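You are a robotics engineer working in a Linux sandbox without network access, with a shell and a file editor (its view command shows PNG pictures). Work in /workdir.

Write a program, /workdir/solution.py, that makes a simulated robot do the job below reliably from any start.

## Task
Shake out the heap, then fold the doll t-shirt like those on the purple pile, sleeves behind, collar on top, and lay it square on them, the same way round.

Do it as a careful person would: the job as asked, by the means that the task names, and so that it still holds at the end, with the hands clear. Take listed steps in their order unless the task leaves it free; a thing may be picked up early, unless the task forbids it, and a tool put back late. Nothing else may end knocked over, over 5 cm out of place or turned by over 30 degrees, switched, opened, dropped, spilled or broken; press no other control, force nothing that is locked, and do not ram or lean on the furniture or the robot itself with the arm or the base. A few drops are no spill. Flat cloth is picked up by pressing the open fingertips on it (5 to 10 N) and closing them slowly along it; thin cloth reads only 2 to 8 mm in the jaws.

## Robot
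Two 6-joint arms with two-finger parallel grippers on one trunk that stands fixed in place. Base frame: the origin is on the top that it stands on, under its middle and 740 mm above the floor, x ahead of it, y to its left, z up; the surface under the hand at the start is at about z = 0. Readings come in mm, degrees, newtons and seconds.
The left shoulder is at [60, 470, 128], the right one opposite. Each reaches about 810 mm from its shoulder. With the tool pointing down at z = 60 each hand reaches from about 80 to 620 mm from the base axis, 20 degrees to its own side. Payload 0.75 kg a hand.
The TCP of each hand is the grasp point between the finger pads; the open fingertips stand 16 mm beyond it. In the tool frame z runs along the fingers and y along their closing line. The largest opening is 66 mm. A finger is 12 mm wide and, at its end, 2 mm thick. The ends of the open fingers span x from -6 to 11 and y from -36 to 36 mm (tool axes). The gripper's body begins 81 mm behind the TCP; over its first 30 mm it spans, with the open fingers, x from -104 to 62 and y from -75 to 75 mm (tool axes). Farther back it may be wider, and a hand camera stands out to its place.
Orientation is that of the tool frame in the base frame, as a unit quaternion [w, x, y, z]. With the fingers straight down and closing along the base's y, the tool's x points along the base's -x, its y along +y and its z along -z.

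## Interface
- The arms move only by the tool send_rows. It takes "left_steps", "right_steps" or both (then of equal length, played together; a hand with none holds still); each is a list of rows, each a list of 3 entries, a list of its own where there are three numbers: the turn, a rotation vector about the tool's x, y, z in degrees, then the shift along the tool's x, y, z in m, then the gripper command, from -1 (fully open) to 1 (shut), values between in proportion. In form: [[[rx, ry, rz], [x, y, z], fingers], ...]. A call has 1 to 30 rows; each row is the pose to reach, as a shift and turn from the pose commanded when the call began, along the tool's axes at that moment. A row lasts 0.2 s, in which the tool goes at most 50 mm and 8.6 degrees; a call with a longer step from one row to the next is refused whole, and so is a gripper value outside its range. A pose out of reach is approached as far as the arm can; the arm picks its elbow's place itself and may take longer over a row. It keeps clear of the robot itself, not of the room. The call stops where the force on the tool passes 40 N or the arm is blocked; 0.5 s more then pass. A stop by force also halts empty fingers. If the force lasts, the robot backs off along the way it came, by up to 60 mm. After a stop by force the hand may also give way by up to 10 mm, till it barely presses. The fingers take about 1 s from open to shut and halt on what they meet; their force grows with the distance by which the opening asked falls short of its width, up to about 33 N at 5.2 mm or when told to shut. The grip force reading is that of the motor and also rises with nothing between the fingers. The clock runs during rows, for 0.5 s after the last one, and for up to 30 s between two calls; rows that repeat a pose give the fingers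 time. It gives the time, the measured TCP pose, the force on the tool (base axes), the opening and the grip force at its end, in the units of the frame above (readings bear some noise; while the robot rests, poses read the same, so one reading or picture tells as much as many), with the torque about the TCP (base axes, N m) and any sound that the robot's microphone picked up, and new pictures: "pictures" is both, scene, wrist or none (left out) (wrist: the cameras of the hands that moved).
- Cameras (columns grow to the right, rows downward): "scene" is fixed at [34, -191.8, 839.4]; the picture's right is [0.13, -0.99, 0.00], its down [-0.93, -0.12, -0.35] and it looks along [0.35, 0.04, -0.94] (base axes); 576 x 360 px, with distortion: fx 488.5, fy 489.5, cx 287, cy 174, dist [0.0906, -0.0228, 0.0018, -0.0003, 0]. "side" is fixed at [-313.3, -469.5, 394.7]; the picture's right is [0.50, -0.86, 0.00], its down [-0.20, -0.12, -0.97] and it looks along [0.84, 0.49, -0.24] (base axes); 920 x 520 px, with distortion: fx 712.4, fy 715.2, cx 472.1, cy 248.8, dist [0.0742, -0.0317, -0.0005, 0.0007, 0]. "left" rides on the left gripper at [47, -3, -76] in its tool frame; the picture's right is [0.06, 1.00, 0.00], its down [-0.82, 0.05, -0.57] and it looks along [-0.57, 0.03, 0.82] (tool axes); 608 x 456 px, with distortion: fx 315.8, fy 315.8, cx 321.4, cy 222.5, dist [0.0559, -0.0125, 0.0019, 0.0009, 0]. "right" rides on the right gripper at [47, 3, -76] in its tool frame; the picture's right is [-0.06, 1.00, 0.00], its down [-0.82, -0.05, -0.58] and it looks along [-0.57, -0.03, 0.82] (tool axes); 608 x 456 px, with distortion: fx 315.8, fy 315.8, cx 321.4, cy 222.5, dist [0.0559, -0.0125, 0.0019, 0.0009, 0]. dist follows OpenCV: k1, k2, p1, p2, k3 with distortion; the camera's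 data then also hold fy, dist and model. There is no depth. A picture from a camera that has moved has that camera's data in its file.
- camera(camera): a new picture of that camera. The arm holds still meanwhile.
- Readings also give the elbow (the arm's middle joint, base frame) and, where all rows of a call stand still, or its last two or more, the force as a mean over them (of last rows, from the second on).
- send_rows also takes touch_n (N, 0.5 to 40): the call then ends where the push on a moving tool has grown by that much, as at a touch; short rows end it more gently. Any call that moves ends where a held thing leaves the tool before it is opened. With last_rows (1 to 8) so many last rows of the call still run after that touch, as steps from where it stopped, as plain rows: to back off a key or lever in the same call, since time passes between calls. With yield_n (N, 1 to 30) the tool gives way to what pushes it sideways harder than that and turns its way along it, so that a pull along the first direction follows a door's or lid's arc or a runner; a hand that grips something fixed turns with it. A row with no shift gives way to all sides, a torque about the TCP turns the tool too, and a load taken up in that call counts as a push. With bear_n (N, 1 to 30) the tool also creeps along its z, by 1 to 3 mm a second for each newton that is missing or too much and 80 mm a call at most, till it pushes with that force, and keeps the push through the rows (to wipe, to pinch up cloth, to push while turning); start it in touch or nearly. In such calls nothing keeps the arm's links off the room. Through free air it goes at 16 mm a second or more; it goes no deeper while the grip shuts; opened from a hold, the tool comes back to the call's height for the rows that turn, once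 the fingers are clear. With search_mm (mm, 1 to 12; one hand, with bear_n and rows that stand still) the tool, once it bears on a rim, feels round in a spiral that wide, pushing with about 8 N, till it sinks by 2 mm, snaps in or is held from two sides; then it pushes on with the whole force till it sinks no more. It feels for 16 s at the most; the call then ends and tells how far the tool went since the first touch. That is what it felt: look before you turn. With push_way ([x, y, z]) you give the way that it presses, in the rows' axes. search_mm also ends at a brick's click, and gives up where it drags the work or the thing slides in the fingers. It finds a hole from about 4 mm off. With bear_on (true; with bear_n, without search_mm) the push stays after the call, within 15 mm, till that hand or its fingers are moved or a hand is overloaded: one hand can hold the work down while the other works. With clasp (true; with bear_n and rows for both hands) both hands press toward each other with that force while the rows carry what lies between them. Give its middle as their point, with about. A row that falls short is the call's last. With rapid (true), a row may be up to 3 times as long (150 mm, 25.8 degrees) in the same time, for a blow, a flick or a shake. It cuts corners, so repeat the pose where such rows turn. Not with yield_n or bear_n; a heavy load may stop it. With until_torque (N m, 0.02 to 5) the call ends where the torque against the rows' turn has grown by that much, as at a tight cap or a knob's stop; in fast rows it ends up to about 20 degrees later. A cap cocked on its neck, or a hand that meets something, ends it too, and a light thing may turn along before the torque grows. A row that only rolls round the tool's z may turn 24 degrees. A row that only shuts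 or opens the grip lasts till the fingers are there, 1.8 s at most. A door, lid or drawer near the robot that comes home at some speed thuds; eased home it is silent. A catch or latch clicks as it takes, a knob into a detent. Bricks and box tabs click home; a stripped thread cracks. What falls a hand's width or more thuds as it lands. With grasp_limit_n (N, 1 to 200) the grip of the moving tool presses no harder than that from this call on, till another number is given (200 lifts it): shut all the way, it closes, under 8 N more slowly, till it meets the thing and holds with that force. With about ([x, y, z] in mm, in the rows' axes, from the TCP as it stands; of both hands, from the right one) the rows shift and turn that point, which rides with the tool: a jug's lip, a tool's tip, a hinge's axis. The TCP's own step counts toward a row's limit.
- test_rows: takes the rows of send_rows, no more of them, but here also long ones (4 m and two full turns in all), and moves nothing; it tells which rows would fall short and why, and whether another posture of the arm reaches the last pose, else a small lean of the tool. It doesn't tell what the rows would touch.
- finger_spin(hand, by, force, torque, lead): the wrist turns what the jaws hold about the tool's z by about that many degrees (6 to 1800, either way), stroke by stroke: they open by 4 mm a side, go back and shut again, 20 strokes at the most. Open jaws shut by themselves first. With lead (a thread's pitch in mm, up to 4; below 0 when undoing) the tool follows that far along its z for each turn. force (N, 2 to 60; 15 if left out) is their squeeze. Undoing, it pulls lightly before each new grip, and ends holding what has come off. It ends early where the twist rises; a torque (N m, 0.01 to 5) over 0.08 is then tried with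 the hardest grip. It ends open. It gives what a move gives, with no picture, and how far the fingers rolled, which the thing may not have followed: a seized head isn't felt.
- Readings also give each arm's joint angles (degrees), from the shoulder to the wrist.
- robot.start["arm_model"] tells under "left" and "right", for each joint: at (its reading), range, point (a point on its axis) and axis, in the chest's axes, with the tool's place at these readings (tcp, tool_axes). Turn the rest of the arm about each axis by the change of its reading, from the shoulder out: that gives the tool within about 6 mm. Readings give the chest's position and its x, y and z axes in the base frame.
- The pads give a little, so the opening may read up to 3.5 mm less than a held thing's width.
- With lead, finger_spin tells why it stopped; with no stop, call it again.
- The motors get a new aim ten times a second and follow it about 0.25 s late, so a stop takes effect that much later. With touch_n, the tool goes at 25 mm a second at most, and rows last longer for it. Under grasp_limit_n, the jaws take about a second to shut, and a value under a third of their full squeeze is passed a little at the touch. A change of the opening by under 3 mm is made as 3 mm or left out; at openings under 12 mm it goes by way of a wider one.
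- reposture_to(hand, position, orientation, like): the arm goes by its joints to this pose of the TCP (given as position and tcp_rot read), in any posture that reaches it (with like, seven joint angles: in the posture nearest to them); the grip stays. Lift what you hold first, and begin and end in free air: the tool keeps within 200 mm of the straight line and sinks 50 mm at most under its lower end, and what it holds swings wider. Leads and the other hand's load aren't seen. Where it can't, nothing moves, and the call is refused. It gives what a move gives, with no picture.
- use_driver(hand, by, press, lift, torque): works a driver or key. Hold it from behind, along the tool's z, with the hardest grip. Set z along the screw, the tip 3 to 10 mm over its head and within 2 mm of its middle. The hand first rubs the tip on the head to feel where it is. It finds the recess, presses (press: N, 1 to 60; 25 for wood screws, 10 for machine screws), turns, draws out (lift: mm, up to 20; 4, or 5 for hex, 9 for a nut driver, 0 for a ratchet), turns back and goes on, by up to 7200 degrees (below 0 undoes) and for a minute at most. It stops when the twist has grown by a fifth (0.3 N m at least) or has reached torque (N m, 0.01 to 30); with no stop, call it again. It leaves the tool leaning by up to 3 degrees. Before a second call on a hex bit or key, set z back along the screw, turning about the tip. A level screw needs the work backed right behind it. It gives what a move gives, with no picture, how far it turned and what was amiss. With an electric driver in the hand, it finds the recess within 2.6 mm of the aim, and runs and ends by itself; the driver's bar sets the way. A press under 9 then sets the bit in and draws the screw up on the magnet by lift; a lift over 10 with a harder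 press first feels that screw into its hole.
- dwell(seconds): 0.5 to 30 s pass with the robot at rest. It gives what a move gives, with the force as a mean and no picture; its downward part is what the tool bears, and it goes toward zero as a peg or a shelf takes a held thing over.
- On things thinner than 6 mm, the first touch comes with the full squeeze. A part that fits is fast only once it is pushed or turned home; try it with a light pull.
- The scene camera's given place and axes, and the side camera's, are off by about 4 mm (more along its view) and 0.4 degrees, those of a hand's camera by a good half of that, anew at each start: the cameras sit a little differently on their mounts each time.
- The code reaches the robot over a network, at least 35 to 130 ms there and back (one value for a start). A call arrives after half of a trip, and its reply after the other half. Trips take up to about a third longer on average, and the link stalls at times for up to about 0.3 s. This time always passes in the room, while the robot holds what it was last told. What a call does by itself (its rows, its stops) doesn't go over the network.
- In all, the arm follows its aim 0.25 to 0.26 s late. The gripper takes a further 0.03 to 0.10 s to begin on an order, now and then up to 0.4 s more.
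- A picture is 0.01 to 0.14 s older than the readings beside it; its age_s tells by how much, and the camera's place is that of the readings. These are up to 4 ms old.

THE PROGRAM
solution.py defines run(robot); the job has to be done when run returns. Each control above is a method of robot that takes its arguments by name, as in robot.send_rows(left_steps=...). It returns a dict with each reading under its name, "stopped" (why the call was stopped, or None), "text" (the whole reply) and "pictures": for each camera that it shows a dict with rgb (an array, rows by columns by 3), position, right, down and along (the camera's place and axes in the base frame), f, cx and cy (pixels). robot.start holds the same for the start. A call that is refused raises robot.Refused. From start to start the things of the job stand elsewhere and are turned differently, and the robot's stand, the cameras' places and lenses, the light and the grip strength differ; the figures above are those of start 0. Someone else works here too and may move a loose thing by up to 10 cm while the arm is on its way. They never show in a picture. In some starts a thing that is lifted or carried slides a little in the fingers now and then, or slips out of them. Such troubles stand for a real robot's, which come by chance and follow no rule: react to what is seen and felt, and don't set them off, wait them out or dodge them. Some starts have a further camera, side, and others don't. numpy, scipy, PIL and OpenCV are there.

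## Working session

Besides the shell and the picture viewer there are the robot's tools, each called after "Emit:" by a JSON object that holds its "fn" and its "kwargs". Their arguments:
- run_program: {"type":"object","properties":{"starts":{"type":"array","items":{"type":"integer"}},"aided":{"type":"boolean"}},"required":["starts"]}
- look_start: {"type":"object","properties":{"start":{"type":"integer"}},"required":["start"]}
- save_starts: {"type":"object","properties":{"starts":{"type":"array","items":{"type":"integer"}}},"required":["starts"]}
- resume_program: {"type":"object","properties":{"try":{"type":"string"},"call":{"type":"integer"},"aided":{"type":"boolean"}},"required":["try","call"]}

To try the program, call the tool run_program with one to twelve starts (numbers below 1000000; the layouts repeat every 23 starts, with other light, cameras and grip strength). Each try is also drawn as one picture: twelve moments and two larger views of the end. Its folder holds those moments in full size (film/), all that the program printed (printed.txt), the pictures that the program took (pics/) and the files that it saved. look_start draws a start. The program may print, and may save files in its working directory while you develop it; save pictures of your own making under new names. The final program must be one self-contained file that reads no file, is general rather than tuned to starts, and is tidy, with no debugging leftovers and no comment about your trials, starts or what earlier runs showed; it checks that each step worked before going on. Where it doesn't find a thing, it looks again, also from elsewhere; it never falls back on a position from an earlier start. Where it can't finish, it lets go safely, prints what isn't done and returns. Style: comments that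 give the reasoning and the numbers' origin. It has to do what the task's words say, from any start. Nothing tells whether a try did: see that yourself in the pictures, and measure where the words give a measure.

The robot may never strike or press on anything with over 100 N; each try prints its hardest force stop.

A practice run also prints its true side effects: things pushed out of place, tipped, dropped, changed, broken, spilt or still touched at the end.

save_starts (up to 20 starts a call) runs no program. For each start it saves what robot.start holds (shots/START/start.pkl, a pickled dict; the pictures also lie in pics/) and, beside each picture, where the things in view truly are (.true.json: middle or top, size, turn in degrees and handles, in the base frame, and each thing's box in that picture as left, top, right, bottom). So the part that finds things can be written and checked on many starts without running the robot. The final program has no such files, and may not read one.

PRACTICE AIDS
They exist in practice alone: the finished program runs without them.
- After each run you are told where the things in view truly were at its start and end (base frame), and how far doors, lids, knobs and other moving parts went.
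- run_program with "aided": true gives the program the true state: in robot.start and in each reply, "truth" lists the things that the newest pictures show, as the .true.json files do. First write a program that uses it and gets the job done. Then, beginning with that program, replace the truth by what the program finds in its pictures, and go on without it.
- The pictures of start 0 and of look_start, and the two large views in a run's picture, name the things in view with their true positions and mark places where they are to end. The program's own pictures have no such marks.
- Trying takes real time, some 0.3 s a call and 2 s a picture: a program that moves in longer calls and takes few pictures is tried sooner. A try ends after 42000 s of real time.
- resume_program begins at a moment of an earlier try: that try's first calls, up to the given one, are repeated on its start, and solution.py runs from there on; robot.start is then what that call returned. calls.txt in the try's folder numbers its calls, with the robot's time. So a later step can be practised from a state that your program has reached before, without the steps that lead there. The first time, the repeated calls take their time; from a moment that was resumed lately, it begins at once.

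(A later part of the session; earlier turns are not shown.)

View /workdir/view/a.png

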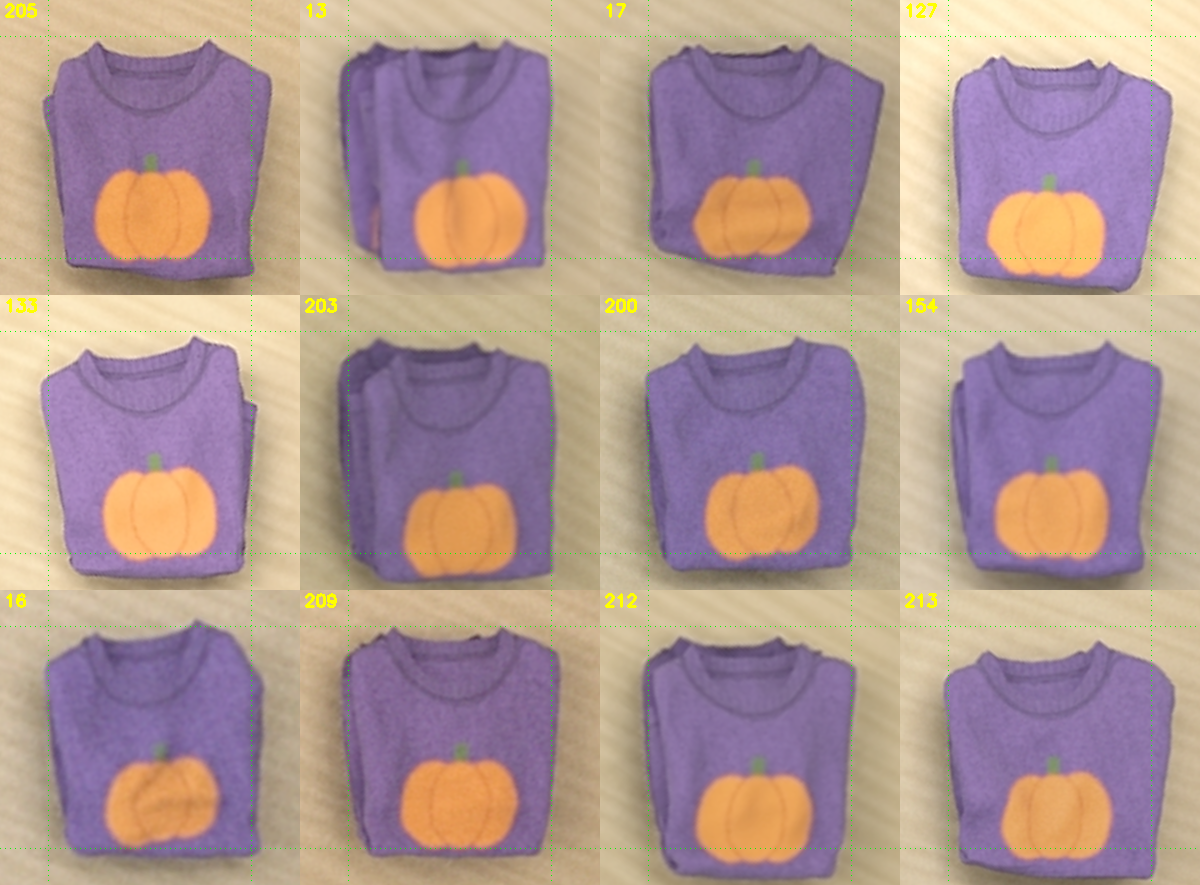

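```bash
cd /workdir
sed -n 1,330p dev/main.py
```

```text
"""Shake out a doll t-shirt, fold it like those on the pile and lay it square on them.

The heap is lifted by its sleeves, shaken, laid face up and smoothed. Both sides are tucked under, which leaves a strip
with the sleeves behind. The strip is then lifted at its waist and drawn over the pile, which halves it, collar on top.
Folds in this cloth spring open unless two hands lead them, and the left hand cannot reach the pile's place, so the
pile is pushed to the strip for that step and pushed back afterwards.

Lengths are in mm and angles in degrees, in the base frame, unless a comment says otherwise.
"""
from collections import namedtuple
from contextlib import suppress

import cv2
import numpy as np
from scipy.spatial.transform import Rotation as Rot

#DEBUG


class Halt(Exception):
    """A step did not work."""


# ---------------------------------------------------------------- geometry
UP = np.array([0.0, 0.0, 1.0])
NIL = np.zeros(2)


def unit(deg):
    return np.array([np.cos(np.radians(deg)), np.sin(np.radians(deg))])


def heading(v):
    return float(np.degrees(np.arctan2(v[1], v[0])))


def wrap(deg):
    return (deg + 180.0) % 360.0 - 180.0


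def at(xy, z):
    return np.array([xy[0], xy[1], float(z)])


def leaning(lean):
    return cv2.Rodrigues(np.radians([lean[1], -lean[0], 0.0]))[0]


class Frame:
    """A place on the table. For a shirt, ahead is the way from hem to collar; its coordinates are (ahead, left)."""

    def __init__(self, origin, angle):
        self.origin, self.angle = np.array(origin, float), wrap(angle)
        self.ahead, self.left = unit(angle), unit(angle + 90.0)

    def place(self, points):
        return self.origin + np.asarray(points, float) @ np.array([self.ahead, self.left])

    def local(self, points):
        return (np.asarray(points, float) - self.origin) @ np.array([self.ahead, self.left]).T

    def moved(self, ahead, left=0.0):
        return Frame(self.place([ahead, left]), self.angle)

    def toward(self, other, part):
        return Frame(self.origin + part * (other.origin - self.origin), self.angle + part * wrap(other.angle - self.angle))

    def miss(self, other):
        """How far the other frame is off: ahead, to the left and in angle."""
        return np.append(self.local(other.origin), wrap(other.angle - self.angle))


class Pose(namedtuple('Pose', 'tip yaw lean width')):
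    """A hand's pose: the point between the fingertips, the way that its camera faces (across the closing line), the
    tilt from straight down as a vector toward where the fingers point, and the opening."""

    @property
    def axes(self):
        c, s = unit(self.yaw)
        return leaning(self.lean) @ np.array([[-c, -s, 0.0], [-s, c, 0.0], [0.0, 0.0, -1.0]])

    def but(self, **changes):
        return self._replace(**changes)

    def shifted(self, xy, z=0.0):
        return self.but(tip=self.tip + at(xy, z))

    def raised(self, z):
        return self.shifted(NIL, z)

    def toward(self, other, part):
        return Pose(*(a + part * (b - a) for a, b in zip(self[:3], other[:3])), other.width)


# ---------------------------------------------------------------- the arms and their room
HANDS = ('left', 'right')
TIP, WIDEST = 16.0, 66.0  # fingertips beyond the TCP, and the largest opening, as specified
SHOULDER = {'left': np.array([60.0, 470.0, 128.0]), 'right': np.array([60.0, -470.0, 128.0])}
UPPER_ARM, FOREARM, HAND = 306.0, 300.0, 216.0  # link lengths of the arm model; HAND is wrist to fingertips
# Balls (centre in tool axes from the fingertips, radius) that cover fingers, rail, camera, motor and wrist.
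HAND_BALLS = np.array([[0, 0, -20, 18], [0, 20, -60, 25], [0, -20, -60, 25], [0, 48, -108, 30], [0, -48, -108, 30],
                       [0, 0, -115, 42], [52, 0, -92, 18], [-95, 0, -135, 38], [0, 0, -170, 42], [0, 0, -216, 48]], float)
# The workplace's fixtures: its two walls, the foot of the mast at the origin, the right arm's base plate, and the near
# corner of the leaflet, which stands before the back wall at 61 degrees.
BACK_WALL, SIDE_WALL, MAST_FOOT, BASE_PLATE, LEAFLET = 690.0, -630.0, 55.0, 118.0, (490.0, 122.0)


def radial(hand, xy):
    return heading(np.asarray(xy[:2]) - SHOULDER[hand][:2])


def elbow_of(hand, wrist):
    d = wrist - SHOULDER[hand]
    r, span = np.hypot(d[0], d[1]), np.linalg.norm(d)
    cosine = (span ** 2 + UPPER_ARM ** 2 - FOREARM ** 2) / (2 * span * UPPER_ARM)
    rise = np.arctan2(d[2], r) + np.arccos(np.clip(cosine, -1, 1))
    return SHOULDER[hand] + UPPER_ARM * at(d[:2] / r * np.cos(rise), np.sin(rise))


def wrist_angles(hand, pose):
    """The wrist's bend, the tool's roll, and how far the tool dips under the forearm's line."""
    _, closing, along = pose.axes.T
    wrist = pose.tip - HAND * along
    forearm = (wrist - elbow_of(hand, wrist)) / FOREARM
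    dip = along @ np.cross(at(unit(radial(hand, wrist) + 90.0), 0.0), forearm)
    hinge = np.cross(forearm, along)
    return np.degrees([np.arccos(np.clip(along @ forearm, -1, 1)),
                       np.arctan2(np.cross(hinge, closing) @ along, hinge @ closing), np.arcsin(np.clip(dip, -1, 1))])


def strain(hand, pose):
    """0 where the arm takes the pose with ease, else roughly how many mm it is beyond that."""
    axes = pose.axes
    wrist = pose.tip - HAND * axes[:, 2]
    elbow = elbow_of(hand, wrist)
    bend, _, dip = wrist_angles(hand, pose)
    lowest = (pose.tip[2] + HAND_BALLS[3:, :3] @ axes[2] - HAND_BALLS[3:, 3]).min()
    excess = (np.linalg.norm(wrist - SHOULDER[hand]) - 585.0,  # 20 short of the stretched arm
              150.0 - np.linalg.norm((wrist - SHOULDER[hand])[:2]),  # nearer, the hand meets its own arm
              4.0 * (bend - 120.0),  # the wrist's stop
              4.0 * (15.0 - dip),  # near a straight wrist the forearm spins round
              -512.0 - elbow[1], 240.0 - elbow[2],  # the elbow stays off the side wall and over the things on the table
              22.0 - lowest)  # the hand's body stays over the cloth
    return sum(max(0.0, e) for e in excess)


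def eased(hand, pose):
    """The pose, leant toward or away from the shoulder just enough to be in easy reach."""
    least = strain(hand, pose)
    best, outward = pose, unit(radial(hand, pose.tip))
    for extra in sorted(np.arange(-50.0, 76.0, 1.5), key=abs):
        if least == 0:
            break
        option = pose.but(lean=pose.lean + extra * outward)
        excess = strain(hand, option)
        if excess < least:
            least, best = excess, option
    return best


def balls(hand, pose):
    centres = pose.tip + HAND_BALLS[:, :3] @ pose.axes.T
    forearm = np.linspace(centres[-1], elbow_of(hand, centres[-1]), 5)[1:]
    return np.vstack([centres, forearm]), np.append(HAND_BALLS[:, 3], [38.0] * 4)


def clearance(left, right):
    (a, ra), (b, rb) = balls('left', left), balls('right', right)
    return (np.linalg.norm(a[:, None] - b, axis=-1) - ra[:, None] - rb).min()


def room(hand, pose):
    """The gap from hand and forearm to the fixtures. The mast leans backward above its foot."""
    centres, radii = balls(hand, pose)
    x, y, z = centres.T
    mast = np.hypot(x + 0.25 * np.maximum(z - 100.0, 0.0), y) - MAST_FOOT
    leaflet = np.maximum(0.87 * (LEAFLET[0] - x) + 0.49 * z, LEAFLET[1] - y)
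    return (np.min([mast, leaflet, y - SIDE_WALL, BACK_WALL - x], axis=0) - radii).min()


def rows_between(a, b, step, turn):
    ra, rb = a.axes, b.axes
    shift = np.linalg.norm(b.tip - a.tip - TIP * (rb[:, 2] - ra[:, 2]))
    return max(1, int(np.ceil(max(shift / step, np.degrees(Rot.from_matrix(ra.T @ rb).magnitude()) / turn))))


class Arms:
    """Moves the hands through poses. Rows count from the commanded pose, so that pose is tracked here."""

    def __init__(self, robot):
        self.robot = robot
        self.reading = dict(robot.start)
        self.pose = {hand: self.measured(hand) for hand in HANDS}
        self.offset = {hand: NIL for hand in HANDS}  # from a place on the scene camera's map to where the hand finds it

    def width(self, hand):
        return self.reading[hand + '_grip_width']

    def measured(self, hand):
        w, x, y, z = self.reading[hand + '_tcp_rot']
        axes = Rot.from_quat([x, y, z, w]).as_matrix()
        tip = np.array(self.reading[hand + '_position']) + TIP * axes[:, 2]
        lean = np.degrees(np.arccos(np.clip(-axes[2, 2], -1, 1))) * unit(heading(axes[:, 2]))
        yaw = heading(leaning(lean).T @ axes[:, 1]) - 90.0
        return Pose(tip, radial(hand, tip) + wrap(yaw - radial(hand, tip)), lean, self.width(hand))

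    def picture(self, camera):
        reply = self.robot.camera(camera=camera)
        self.reading.update(reply)
        return reply['pictures'][camera]

    def steps(self, hand, poses):
        base = self.pose[hand].axes
        origin = self.pose[hand].tip - TIP * base[:, 2]
        return [[np.degrees(Rot.from_matrix(base.T @ pose.axes).as_rotvec()).tolist(),
                 (base.T @ (pose.tip - TIP * pose.axes[:, 2] - origin) / 1000.0).tolist(),
                 float(np.clip(1.0 - 2.0 * pose.width / WIDEST, -1, 1))] for pose in poses]

    def play(self, rows, **options):
        """Send one pose a row for each hand; False where the robot stopped early."""
        audit(self, rows)
        for first in range(0, len(next(iter(rows.values()))), 30):
            batch = {hand: poses[first:first + 30] for hand, poses in rows.items()}
            try:
                reply = self.robot.send_rows(**{hand + '_steps': self.steps(hand, batch[hand]) for hand in batch}, **options)
            except self.robot.Refused as why:  # the hands may have moved all the same, so they are read anew
                reply = dict(self.robot.dwell(seconds=0.5), stopped=f'refused, {why}')
            self.reading.update(reply)
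            note(reply)
            cut_short = reply['stopped'] or 'out of reach' in reply['text']
            for hand, poses in batch.items():
                began, self.pose[hand] = self.pose[hand], poses[-1]
                if cut_short:
                    self.pose[hand] = self.measured(hand).but(width=poses[0].width)
                elif 'bear_n' in options:  # the command has crept along its way to about 7 mm below the touch
                    way = began.axes @ options['push_way']
                    self.pose[hand] = poses[-1].but(tip=poses[-1].tip - way * (self.lag(hand)[2] + 7.0) / way[2])
            if cut_short:
                return False
        return True

    def attempt(self, ways, step=45.0, rest=0, **options):
        """Go through each hand's poses, leg by leg together, at most step mm and 8.4 degrees a row."""
        rows = {hand: [self.pose[hand]] for hand in ways}
        for leg in range(max(len(way) for way in ways.values())):
            start = {hand: rows[hand][-1] for hand in ways}
            goal = {hand: eased(hand, way[min(leg, len(way) - 1)]) for hand, way in ways.items()}
            count = max(max(rows_between(start[hand], goal[hand], 0.95 * step, 7.5),
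                            int(abs(goal[hand].yaw - start[hand].yaw) / 7.5)) for hand in ways)
            for part in np.arange(1, count + 1) / count:
                last = {hand: rows[hand][-1] for hand in ways}
                aim = {hand: eased(hand, start[hand].toward(goal[hand], part)) for hand in ways}
                pieces = max(rows_between(last[hand], aim[hand], step, 8.4) for hand in ways)
                for hand in ways:
                    rows[hand] += [last[hand].toward(aim[hand], (k + 1) / pieces) for k in range(pieces)]
        return self.play({hand: poses[1:] + poses[-1:] * rest for hand, poses in rows.items()}, **options)

    def move(self, ways, **options):
        if not self.attempt(ways, **options):
            raise Halt('a move was stopped: ' + str(self.reading['stopped'] or 'out of reach'))

    def lag(self, hand):
        return self.pose[hand].tip - self.measured(hand).tip

    def allowing(self, ways):
        """The soft joints sag and trail, at full reach by 30 mm: these ways with as much added as the hands are now off."""
        return {hand: [pose.but(tip=pose.tip + np.clip(self.lag(hand), -40, 40)) for pose in way] for hand, way in ways.items()}

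    def press(self, rows, force):
        """Play rows while the fingertips bear down on what is under them."""
        down = np.mean([self.pose[hand].axes.T @ -UP for hand in rows], axis=0)
        return self.play(rows, bear_n=force, push_way=(down / np.linalg.norm(down)).tolist())

    def pinch(self, hands):
        """Gather the cloth under the pressing fingertips: close slowly, with a slight shift that keeps the rows short."""
        parts = [0.0, 0.14, 0.28, 0.42, 0.56, 0.68] + [1.0] * 4
        poses = {hand: self.pose[hand] for hand in hands}
        if not self.press({hand: [pose.shifted((4.0 * part - 2.0) * unit(pose.yaw + 90.0)).but(width=(1 - part) * pose.width)
                                  for part in parts] for hand, pose in poses.items()}, 7.0):
            self.press({hand: [self.pose[hand].but(width=0.0)] * 5 for hand in hands}, 7.0)


# Out of the scene camera's sight of the working area; ALOFT also bares the right side, where the pile lies.
PARK = {'left': Pose(np.array([300.0, 390.0, 190.0]), -20.0, NIL, 44.0),
        'right': Pose(np.array([380.0, -480.0, 190.0]), 0.0, NIL, 44.0)}
ALOFT = Pose(np.array([450.0, -505.0, 360.0]), 0.0, np.array([45.0, 0.0]), WIDEST)


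def park(arms, aloft=False):
    """Rise over everything on the table (the full pile is 75 high), then draw aside, the left hand round the leaflet."""
    ways = {hand: [pose.but(tip=at(pose.tip, max(pose.tip[2], 95.0)))] for hand, pose in arms.pose.items()}
    if arms.pose['left'].tip[0] > LEAFLET[0] - 40.0:
        ways['left'].append(ways['left'][0].but(tip=at(np.array(LEAFLET) - 60.0, 140.0)))
    goals = dict(PARK, right=ALOFT) if aloft else PARK
    arms.move({hand: way + [goals[hand]] for hand, way in ways.items()}, step=48)


# ---------------------------------------------------------------- seeing: pictures become maps of the table
CELL = 2.0
ORIGIN = np.array([0.0, -660.0])
GRID = np.stack(np.meshgrid(np.arange(370) * CELL, np.arange(500) * CELL, indexing='ij'), -1) + ORIGIN
NOTHING = np.zeros(GRID.shape[:2], bool)


def project(picture, points):
    d = points - picture['position']
    depth = d @ picture['along']
    x, y = d @ picture['right'] / np.maximum(depth, 1), d @ picture['down'] / np.maximum(depth, 1)
    k1, k2, p1, p2, k3 = picture.get('dist', np.zeros(5))
    r2 = np.minimum(x * x + y * y, 2.5)  # farther out the lens's polynomial would fold back into the picture
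    gain = 1 + r2 * (k1 + r2 * (k2 + r2 * k3))
    u = picture['cx'] + picture['f'] * (x * gain + 2 * p1 * x * y + p2 * (r2 + 2 * x * x))
    v = picture['cy'] + picture.get('fy', picture['f']) * (y * gain + p1 * (r2 + 2 * y * y) + 2 * p2 * x * y)
    return np.where(depth > 1, u, -1).astype(np.float32), v.astype(np.float32)


class View:
    """What a picture shows of a level plane at this height. Cells that are neither cloth nor wood are unknown."""
    LAYERS = ('purple', 'orange', 'cloth', 'wood')

    def __init__(self, picture, height, offset=NIL, hidden=NOTHING):
        self.camera, self.height = np.array(picture['position']), height
        u, v = project(picture, np.dstack([GRID + offset, np.full(GRID.shape[:2], height)]))
        rgb = cv2.GaussianBlur(picture['rgb'].astype(np.float32), (0, 0), 0.6)
        self.inside = (u >= 0) & (v >= 0) & (u <= rgb.shape[1] - 1) & (v <= rgb.shape[0] - 1)
        # Ratios of colours do not change with shade. log(blue / green) is about 0.5 on the cloth, 0 on the robot,
        # -0.3 on the wood and below -0.5 on the print; log(red / blue) is 0.5 on the wood and over 0.9 on the print.
        tone = np.log(cv2.remap(rgb, u, v, cv2.INTER_LINEAR) + 4.0)
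        blue, red, shown = tone[..., 2] - tone[..., 1], tone[..., 0] - tone[..., 1], self.inside & ~hidden
        self.purple = shown & (blue > 0.14) & (red > 0.08)
```

```bash
cd /workdir && sed -n 330,760p dev/main.py
```

```text
        self.purple = shown & (blue > 0.14) & (red > 0.08)
        self.orange = shown & (blue < -0.42) & (red - blue > 0.84)
        self.cloth = self.purple | self.orange | (shown & (red > 0.36))
        self.wood = shown & ~self.cloth & (blue < -0.12) & (tone[..., 1] > np.log(64.0))

    @property
    def known(self):
        return self.cloth | self.wood

    def fill(self, other):
        for layer in self.LAYERS + ('inside',):
            setattr(self, layer, np.where(self.inside, getattr(self, layer), getattr(other, layer)))


def sample(field, points):
    index = np.clip(np.round((points - ORIGIN) / CELL).astype(int), 0, np.array(field.shape) - 1)
    return field[index[..., 0], index[..., 1]]


def depth_map(mask, known=True):
    """Distance to the mask's edge, positive inside. Borders with unknown cells do not count as its edge."""
    inside, outside = (cv2.distanceTransform(m.astype(np.uint8), cv2.DIST_L2, 5) for m in (mask | np.logical_not(known), ~mask))
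    return CELL * np.clip(np.where(mask, inside, -outside), -100, 100)


def blobs(mask, least):
    """The mask's connected parts of at least this area, largest first, without specks and holes."""
    mask = cv2.morphologyEx(mask.astype(np.uint8), cv2.MORPH_OPEN, cv2.getStructuringElement(cv2.MORPH_ELLIPSE, (5, 5)))
    contours = sorted(cv2.findContours(mask, cv2.RETR_EXTERNAL, cv2.CHAIN_APPROX_NONE)[0], key=cv2.contourArea, reverse=True)
    return [cv2.drawContours(np.zeros_like(mask), [contour], -1, 1, -1) > 0
            for contour in contours if cv2.contourArea(contour) * CELL ** 2 >= least]


def purple_things(view):
    return [blob for blob in blobs(view.cloth, 3000.0) if (view.purple & blob).sum() > 0.4 * blob.sum()]


def outline(mask):
    contour = max(cv2.findContours(mask.astype(np.uint8), cv2.RETR_EXTERNAL, cv2.CHAIN_APPROX_NONE)[0], key=len)
    return contour[:, 0, ::-1] * CELL + ORIGIN


def offset_between(view, other, xy, radius, reach):
    """The shift from where one view has the purple round xy to where the other has it, and how well they then agree.

    Arms and cameras are each off by some mm. A hand's camera shares its hand's error, so its view is the one to aim by.
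    """
    cells = int(reach / CELL)
    seen = (2 * other.purple.astype(np.float32) - 1) * other.known * (np.linalg.norm(GRID - xy[:2], axis=-1) < radius)
    i, j = np.nonzero(seen)
    if not len(i):
        return NIL, 0.0
    expected = np.pad(np.clip(depth_map(view.purple, view.known) / 4.0, -1, 1) * view.known, cells).astype(np.float32)
    window = np.s_[i.min():i.max() + 1 + 2 * cells, j.min():j.max() + 1 + 2 * cells]
    seen = seen[i.min():i.max() + 1, j.min():j.max() + 1]
    overlap = cv2.matchTemplate(np.abs(expected[window]), np.abs(seen), cv2.TM_CCORR)
    score = cv2.matchTemplate(expected[window], seen, cv2.TM_CCORR) / np.maximum(overlap, 0.3 * len(i))
    shifts = -CELL * np.stack(np.meshgrid(*[np.arange(-cells, cells + 1)] * 2, indexing='ij'), -1)
    # Along a straight edge all shifts fit alike; the small price on length then picks the shortest.
    best = np.unravel_index(np.argmax(score - 0.09 * (shifts ** 2).sum(-1) / reach ** 2), score.shape)
    return shifts[best], float(score[best])


def overlook(arms, hand, spot):
    """A picture of the spot by the hand's camera, which sees it 24 degrees off the tool's axis, just over the fingers."""
    out, distance = radial(hand, spot), np.linalg.norm(spot - SHOULDER[hand][:2])
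    stand = np.clip(distance - 100.0, 260.0, 560.0)
    lean = np.degrees(np.arctan2(distance - stand, 210.0)) - 24.0
    arms.move({hand: [Pose(at(SHOULDER[hand][:2] + stand * unit(out), 210.0), out, lean * unit(out), WIDEST)]}, step=48)
    return arms.picture(hand)


# ---------------------------------------------------------------- seeing: patterns fitted to the maps
def mirrored(side):
    return [(a, -b) for a, b in reversed(side)]


def edge_points(line):
    """Points and outward normals along a line that runs anticlockwise round the cloth."""
    points, normals = [], []
    for a, b in zip(np.array(line[:-1], float), np.array(line[1:], float)):
        length = np.linalg.norm(b - a)
        count = max(2, int(length / 10))
        points += [a + (b - a) * (k + 0.5) / count for k in range(count)]
        normals += [np.array([b[1] - a[1], a[0] - b[0]]) / length] * count
    return np.array(points), np.array(normals)


def fit_edges(parts, centre, reach, angles):
    """The frame in which lines best match the edges of their masks, and the mean misfit.

    parts holds (mask, known, line). The first line's middle is sought within reach of centre.
    """
    patterns = [edge_points(line) for _, _, line in parts]
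    anchor = patterns[0][0].mean(0)
    probes = [(np.where(known, depth_map(mask, known), np.nan),
               np.vstack([points - 4 * normals, points + 4 * normals]) - anchor, np.repeat([4.0, -4.0], len(points)))
              for (mask, known, _), (points, normals) in zip(parts, patterns)]

    def misfit(spots, angle):  # a stray edge counts 15 at most and an unknown one 4, as a poor match
        turning = np.array([unit(angle), unit(angle + 90.0)])
        errors = np.hstack([np.abs(sample(depth, spots[:, None] + points @ turning) - wanted) for depth, points, wanted in probes])
        return np.nan_to_num(np.minimum(errors, 15.0), nan=4.0).mean(1)

    def best_of(centre, reach, step, choices):
        spots = centre + np.stack(np.meshgrid(*[np.arange(-reach, reach + 0.1, step)] * 2), -1).reshape(-1, 2)
        table = np.array([misfit(spots, angle) for angle in choices])
        k, n = np.unravel_index(table.argmin(), table.shape)
        return table[k, n], spots[n], choices[k]

    _, spot, angle = best_of(centre, reach, 7.0, angles)
    cost, spot, angle = best_of(spot, 9.0, 1.5, angle + np.arange(-6.0, 6.1, 1.0))
    return Frame(Frame(spot, angle).place(-anchor), angle), float(cost)


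def fit_near(parts, guess, reach, swing):
    centre = guess.place(edge_points(parts[0][2])[0].mean(0))
    return fit_edges(parts, centre, reach, guess.angle + np.arange(-swing, swing + 1.0, 6.0))


# The shirt's pattern, measured on it as it lies flat, from the middle between the collar's two points.
LENGTH, HALF_WIDTH = 338.0, 128.0
COLLAR_SIDE = [(-9.0, 18.0), (0.0, 41.0), (-20.0, 74.0)]
COLLAR = mirrored(COLLAR_SIDE) + COLLAR_SIDE
CHEST_SIDE = [(-104.0, 18.0), (-115.0, 38.0), (-140.0, 45.0), (-165.0, 36.0)]  # the upper part of the print
CHEST = mirrored(CHEST_SIDE) + CHEST_SIDE
# The side creases' distance from the middle at shoulder and hem. The strip is then a little narrower than the pile, as
# its springy folds spread again in the last step.
CREASE_TOP, CREASE_HEM = 76.0, 69.0
# A folded shirt of the pile and its print, from its middle. Each is 20 thick, and its face is rounded.
FOLDED_SIDE = [(74.0, 15.0), (84.0, 38.0), (72.0, 52.0), (66.0, 72.0), (40.0, 80.0), (-66.0, 73.0), (-86.0, 59.0)]
PRINT_SIDE = [(-25.0, 28.0), (-45.0, 46.0), (-72.0, 46.0), (-86.0, 32.0)]
Look = namedtuple('Look', 'face rim mark')  # the height of the top face's rim, its outline and the print's
PILE = Look(33.0, *(mirrored(side) + side + mirrored(side)[:1] for side in (FOLDED_SIDE, PRINT_SIDE)))
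STACK_FACE = 60.0  # with the new shirt on it

Sight = namedtuple('Sight', 'view mask')
Shirt = namedtuple('Shirt', 'frame length open_sides misfit')  # sides are 1 for left and -1 for right


def footprint(pile, margin):
    return (np.abs(pile.local(GRID)) < np.array([82.0, 82.0]) + margin).all(-1)


def see_shirt(arms, pile, spots=(), height=5.0):
    """The loose shirt: the largest purple thing beside the pile. A hand looks at spots that the scene camera misses."""
    park(arms)
    hidden = footprint(pile, 20.0)
    view = View(arms.picture('scene'), height, hidden=hidden)
    truths(arms, 'LOOK')
    for spot in spots:
        if sample(depth_map(view.inside), spot) < 10.0:
            hand = 'left' if spot[1] > -60.0 else 'right'
            picture = overlook(arms, hand, spot)
            offset, _ = offset_between(view, View(picture, height, hidden=hidden), spot, 230.0, 32.0)
            log(' fill', spot, offset, _)
            view.fill(View(picture, height, offset, hidden))
            park(arms)
    found = purple_things(view)
    if not found:
        raise Halt('the shirt is not to be seen')
    return Sight(view, found[0])


def see_lying(arms, pile, guess):
    """Find collar and hem of the shirt that lies near the guess, and which of its sleeves still stick out."""
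    spots = guess.place([(0.0, 0.0), (-15.0, 65.0), (-15.0, -65.0), (-LENGTH, 100.0), (-LENGTH, -100.0)])
    sight = see_shirt(arms, pile, spots)
    for reach in (42.0, 140.0):  # the wider search is for a shirt that someone has moved
        collar, collar_misfit = fit_near([(sight.mask, sight.view.known, COLLAR)], guess, reach, 18.0)
        if collar_misfit < 4.5:
            break
    edge = Frame(collar.origin, guess.angle).local(outline(sight.mask))
    length = -edge[np.abs(edge[:, 1]) < 8.0, 0].min(initial=0.0)
    open_sides = [side for side in (-1, 1) if (side * edge[edge[:, 0] > -170.0, 1]).max(initial=0.0) > HALF_WIDTH]
    left, right = (side * (HALF_WIDTH if side in open_sides else CREASE_HEM) for side in (1, -1))
    skirt = [(70.0, left), (0.0, left), (0.0, right), (70.0, right)]
    hem, hem_misfit = fit_near([(sight.mask, sight.view.known, skirt)], Frame(collar.origin - length * guess.ahead, guess.angle), 56.0, 18.0)
    axis = collar.origin - hem.origin
    log('lying', collar.origin, collar.angle, collar_misfit, '|', hem.origin, hem.angle, hem_misfit, '|', heading(axis), np.linalg.norm(axis))
    return sight, Shirt(Frame(collar.origin, heading(axis)), float(np.linalg.norm(axis)), open_sides, max(collar_misfit, hem_misfit))


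def top_face(view, mask):
    """The mask without the side that the camera sees under the face, which takes up two thirds of the height."""
    side = (view.camera[:2] - GRID) * 0.67 * view.height / view.camera[2]
    return mask & sample(mask | ~view.known, GRID + side)


def fit_pile(view, look):
    """Fits of the look round each print in the view, as (frame, misfit)."""
    for mark in blobs(view.orange, 1200.0):  # a quarter of a print
        near = view.cloth & (np.linalg.norm(GRID - GRID[mark].mean(0), axis=-1) < 190.0)
        if (view.purple & near).sum() > mark.sum():
            known = view.wood | near
            yield fit_edges([(top_face(view, near), known, look.rim), (mark, known, look.mark)], GRID[near].mean(0), 63.0,
                            np.arange(0.0, 360.0, 6.0))


def see_pile(arms, look, guess=None, hidden=NOTHING):
    """The pile by the scene camera or, where that shows too little of it, by the right hand's: first from over the
    guess, then from over three spots that cover the arm's reach between them."""
    park(arms, aloft=True)
    for spot in [None] + ([guess.origin] if guess else []) + [(350.0, -440.0), (350.0, -280.0), (520.0, -420.0)]:
        view = View(arms.picture('scene') if spot is None else overlook(arms, 'right', np.array(spot)), look.face, hidden=hidden)
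        pile, misfit = min(fit_pile(view, look), key=lambda fit: fit[1], default=(None, np.inf))
        log('PILE', *(() if pile is None else (pile.origin, pile.angle, misfit, view.known[footprint(pile, 0.0)].mean())))
        truths(arms, ' rel', pile)
        if misfit < 7.0 and view.known[footprint(pile, 0.0)].mean() > 0.65:
            return pile
    raise Halt('the pile is not to be seen')


def fold_end(view, pile):
    """How far ahead of the pile's middle the cloth begins: normally at the folds' end, far behind it."""
    cloth = pile.local(GRID[top_face(view, np.any([NOTHING] + blobs(view.cloth, 300.0), axis=0))])
    return cloth[np.abs(cloth[:, 1]) < 45.0, 0].min(initial=0.0)


def see_top(arms, pile):
    """The pile with the new shirt on it: its frame, the look by which it is followed from now on, and the top collar."""
    park(arms, aloft=True)
    view = View(arms.picture('scene'), STACK_FACE, hidden=~footprint(pile, 90.0))
    things, marks = purple_things(view), blobs(view.orange, 1200.0)
    if not things or not marks:
        raise Halt('the folded shirt is not to be seen')
    pile, lines = pile.moved(np.clip(fold_end(view, pile) + 95.0, -60.0, 15.0)), []  # the folds show 95 behind the middle
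    for mask in (top_face(view, things[0]), marks[0]):
        corners = cv2.approxPolyDP(pile.local(outline(mask)).astype(np.float32), 3.0, True)[:, 0]
        corners = corners[::1 if cv2.contourArea(corners, oriented=True) > 0 else -1]
        lines.append(np.vstack([corners, corners[:1]]))
    # The print tells the top collar from the pile's, whose points may show up to 10 mm beyond it.
    for beyond in (0.0, 10.0):
        collar, misfit = fit_near([(things[0], view.known, COLLAR), (marks[0], view.known, np.array(CHEST) - [beyond, 0.0])],
                                  pile.moved(90.0), 42.0, 18.0)
        if misfit < 4.0:
            break
    log('TOP', pile.miss(collar), misfit, lines[0].min(0), lines[0].max(0), 'in', pile.origin, pile.angle)
    truths(arms, 'LAID')
    snap(arms)
    return pile, Look(STACK_FACE, *lines), collar if misfit < 5.0 else None


# ---------------------------------------------------------------- pinching, carrying and letting go
Grasp = namedtuple('Grasp', 'pose spot cost')
# The jaws read 0 when empty, 1.4 on a fold of one ply, 3 to 5 on one of front and back, and 6 to 8 with a flap as well.
EMPTY, TWO_PLIES, NOT_SHUT = 0.5, 2.2, 16.0


def grasp_options(hand, mask, spot, closings, facing, width, tilts=range(-35, 51, 5)):
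    """Pinches near the spot, best first: along one of the closing directions, with the camera within 90 degrees of
    facing, and with the fingers' whole way on the cloth, even if they land 5 mm off."""
    depth = depth_map(mask)
    centres = spot + np.stack(np.meshgrid(*[np.arange(-40.0, 41.0, 2.0)] * 2), -1).reshape(-1, 2)
    options = []
    for closing in closings:
        line = np.linspace(-width / 2, width / 2, 12)[:, None] * unit(closing)
        cost = np.linalg.norm(centres - spot, axis=1)
        for side in (-11.0, 0.0, 11.0):
            under = sample(depth, centres[:, None] + line + side * unit(closing + 90.0))
            cost += 2.0 * np.maximum(0.0, (under <= 0).mean(1) * width - 4.0)
            if len(closings) > 1:  # where there is a choice, stay along the edge, off the heap's other layers
                cost += 0.15 * under.max(1)
        centre = centres[cost.argmin()]
        twist = wrap(facing + (closing - facing) % 180.0 - 90.0 - radial(hand, centre))
        yaw = radial(hand, centre) + twist
        for tilt in tilts:  # tilted about the closing line, so that both fingertips touch
            pose = Pose(at(centre, 0.0), yaw, tilt * unit(yaw), width)
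            excess = strain(hand, pose.raised(3.0))  # up to 30 is eased by a lean of 8 degrees, which a pinch just bears
            if abs(twist) < 148 and abs(wrist_angles(hand, pose)[1]) < 155 and room(hand, pose) > 10 and excess < 30:
                options.append(Grasp(pose, spot, cost.min() + 0.03 * abs(twist) + 0.004 * (tilt - 5.0) ** 2 + excess))
    return sorted(options, key=lambda grasp: grasp.cost)


def choose(options, gap=40.0):
    pairs = sorted(((a, b) for a in options['left'] for b in options['right']), key=lambda p: p[0].cost + p[1].cost)
    for left, right in pairs[:3000]:
        if clearance(left.pose, right.pose) > gap:
            return {'left': left, 'right': right}
    raise Halt('the two hands cannot both reach the shirt')


def set_down(arms, aims):
    """Bring the open fingertips onto the cloth at their aims, and give them time to build up 7 N."""
    arms.move({hand: [aim.raised(18.0)] for hand, aim in aims.items()})
    arms.move({hand: [aim.shifted(np.clip(arms.lag(hand), -12, 12), 10.0)] for hand, aim in aims.items()})
    for hand in aims:  # one at a time, as a call has one way to press for both
        arms.press({hand: [arms.pose[hand]] * 9}, 7.0)


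def step_over(arms, aims):
    """Open the fingers while they still press, which spreads out what they had gathered, and set them down at new aims."""
    opened = {hand: arms.pose[hand].but(width=aim.width) for hand, aim in aims.items()}
    back = {hand: -0.3 * aim.lean for hand, aim in aims.items()}  # leaning hands rise away from each other
    arms.move({hand: [opened[hand], opened[hand].shifted(back[hand], 30.0), aim.shifted(back[hand], 26.0)] for hand, aim in aims.items()})
    set_down(arms, aims)


def touch(arms, sight, grasps, height=0.0):
    """Set both hands down for their grasps, aiming by their own cameras. Returns the aims."""
    log(' grasp', [(hand, g.pose.tip[:2], round(g.pose.yaw), g.pose.lean) for hand, g in grasps.items()])
    arms.move({hand: [grasp.pose.raised(95.0), grasp.pose.raised(35.0 + height)] for hand, grasp in grasps.items()})
    aims = {}
    for hand, (pose, _, _) in grasps.items():
        if pose.lean @ unit(pose.yaw) < 27.0:  # tilted more, the camera looks too flat, and the last offset serves
            offset, match = offset_between(sight.view, View(arms.picture(hand), sight.view.height), pose.tip, 60.0, 24.0)
            log(' offset', hand, offset, match * 100)
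            if match < 0.6:
                raise Halt('the shirt is no longer where it was seen')
            arms.offset[hand] = offset
        # Under the press the soft arm slides outward and along its lean.
        aims[hand] = pose.shifted(arms.offset[hand] - 2.0 * unit(radial(hand, pose.tip)) - 0.1 * pose.lean, height)
    set_down(arms, aims)
    return aims


def gather(arms, aims, nudges):
    """Pinch, and again, wider and nudged, where a hand holds too little. Returns where on the map the held cloth lay,
    with the height that the hand read there. A hand that slides as it closes takes the cloth along."""
    grips = {}
    for enough, last in ((TWO_PLIES, False), (TWO_PLIES, False), (EMPTY, True)):
        grips.update({hand: arms.measured(hand).tip - at(arms.offset[hand], 0.0) for hand in aims})
        arms.pinch(aims)
        rep(arms, 'pinch', aims)
        aims = {hand: aim.shifted(nudges[hand]).but(width=aim.width + 6.0)
                for hand, aim in aims.items() if not enough <= arms.width(hand) < NOT_SHUT}
        if not aims:
            return grips
        if not last:
            step_over(arms, aims)
    raise Halt('the fingers closed empty')


def take(arms, sight, options):
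    """Pinch front and back of the shirt with both hands. A second try goes toward the edge, where the two join."""
    grasps, nudges = choose(options), {}
    for hand, (pose, spot, _) in grasps.items():
        closing = unit(pose.yaw + 90.0)
        nudges[hand] = np.clip((spot - pose.tip[:2]) @ closing, -5.0, 5.0) * closing
    return gather(arms, touch(arms, sight, grasps), nudges)


def carry(arms, ways, **options):
    arms.move(ways, **options)
    if min(arms.width(hand) for hand in ways) < EMPTY:
        raise Halt('the shirt slipped from the fingers')


def together(*stations):
    return {hand: [station[hand] for station in stations] for hand in HANDS}


def let_go(arms, aways):
    """Open just enough to free the fold, and leave by the given way, so that the fingers do not lift it again."""
    opened = {hand: arms.pose[hand].but(width=28.0) for hand in aways}
    arms.move({hand: [opened[hand], opened[hand].shifted(5.0 * away, 2.0), opened[hand].shifted(17.0 * away, 45.0)]
               for hand, away in aways.items()}, step=16)


def slip_off(arms, back):
    """Leave a fold that the leaning fingers lie under: open about the lower finger and draw out sideways."""
    ways = {}
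    for hand, pose in arms.pose.items():
        upper = pose.axes[:, 1] * np.sign(pose.axes[2, 1])
        opened = pose.but(tip=pose.tip + 12.0 * abs(upper[2]) * upper, width=30.0)
        ways[hand] = [opened, opened.shifted(24.0 * back, 14.0), opened.shifted(26.0 * back, 50.0)]
    arms.move(ways, step=12)


def release(arms):
    """After a failed step: lower whatever is still held to the pile's height, let go of it and draw the hands clear."""
    holding = {hand: pose for hand, pose in arms.pose.items() if pose.width == 0 and arms.width(hand) >= EMPTY}
    if holding:
        arms.attempt({hand: [pose.but(tip=at(pose.tip, min(pose.tip[2], 60.0)))] for hand, pose in holding.items()}, step=30)
    arms.attempt({hand: [pose.but(width=max(pose.width, 30.0))] for hand, pose in arms.pose.items()}, rest=2)
    with suppress(Halt):
        park(arms)


def press_and_slide(arms, rows, force=5.0):
    """Slide cloth under the open fingertips. The poses lie a row apart, 10 mm over the touch."""
    arms.move({hand: [poses[0].raised(75.0), poses[0]] for hand, poses in rows.items()})
    if not arms.press({hand: [eased(hand, pose) for pose in poses[:1] * 4 + poses + poses[-1:]] for hand, poses in rows.items()}, force):
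        raise Halt('a hand was stopped on the cloth')
    rep(arms, 'slid', rows)


# ---------------------------------------------------------------- shaking out and smoothing
# Where the shirt is spread: lying across in front of the robot, so that the left hand has both shoulders in reach and
# the right hand both corners of the hem.
SPREAD = Frame((345.0, 98.0), 75.0)
SPAN = 172.0  # half the distance between the pinches on the cuffs that leaves the shirt just taut


def abreast(centre, z, half, turn=0.0, leans=(24.0, 24.0)):
    """Both hands shut, facing each other on a line that is turned so far from the base's y."""
    out = unit(90.0 + turn)
    return {hand: Pose(at(np.array(centre) + side * half * out, z), turn - side * 90.0, -side * inward * out, 0.0)
            for hand, side, inward in zip(HANDS, (1, -1), leans)}


def shake_out(arms, sight, again):
    """Take the shirt by its cuffs; lift, shake and lay it down. The sleeves are the heap's two farthest ends, and once
    it has been laid down by them, they are what reaches farthest to its sides."""
    edge = outline(sight.mask)
    spans = np.abs((edge[:, None] - edge) @ SPREAD.left) if again else np.linalg.norm(edge[:, None] - edge, axis=-1)
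    ends = sorted(edge[list(np.unravel_index(spans.argmax(), spans.shape))], key=lambda p: -p[1])
    # The fingers close along the cuffs, roughly across the line between the ends; along it they catch the body too.
    closings = heading(ends[0] - ends[1]) + np.arange(90.0, 151.0, 10.0)
    take(arms, sight, {hand: grasp_options(hand, sight.mask, end, closings, radial(hand, end), 42.0) for hand, end in zip(HANDS, ends)})
    # One hand rises first, which draws its sleeve out of the heap without winding the body round the other.
    # At a height of 380 the shirt hangs free.
    left, right = (arms.pose[hand] for hand in HANDS)
    top = abreast((320, -45), 380, SPAN)
    carry(arms, {'right': [right.raised(70.0), abreast((360, -45), 250, 125)['right'], abreast((330, -45), 380, 125)['right'], top['right']],
                 'left': [left.raised(22.0), abreast((330, -45), 25, 70)['left'], abreast((330, -45), 115, 75)['left'], top['left']]})
    high = {hand: eased(hand, pose.raised(40.0)) for hand, pose in arms.pose.items()}
    carry(arms, together(high))
    carry(arms, {hand: [pose.raised(z) for z in (-100.0, -100.0, 0.0, 0.0) * 2 + (-40.0,)] for hand, pose in high.items()},
          step=140, rapid=True, rest=2)
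    rep(arms, 'shaken')
    # The hem touches down first and trails. The hands overshoot and come back, so that the yoke, which hangs over the
    # line between the cuffs, lands flat; the slack that this leaves is a pleat across the chest.
    way = [abreast((310, -70), 340, SPAN, part * SPREAD.angle, (12.0, 12.0)) for part in (0.33, 0.67)]
    way += [abreast(SPREAD.place([ahead, 0]), z, half, SPREAD.angle, (-4.0, 0.0))
            for ahead, z, half in ((-205, 300, SPAN), (-197, 230, SPAN), (8, 100, SPAN), (-95, 12, SPAN + 4))]
    carry(arms, together(*way))
    rep(arms, 'laid')
    let_go(arms, {'left': SPREAD.left, 'right': -SPREAD.left})
```

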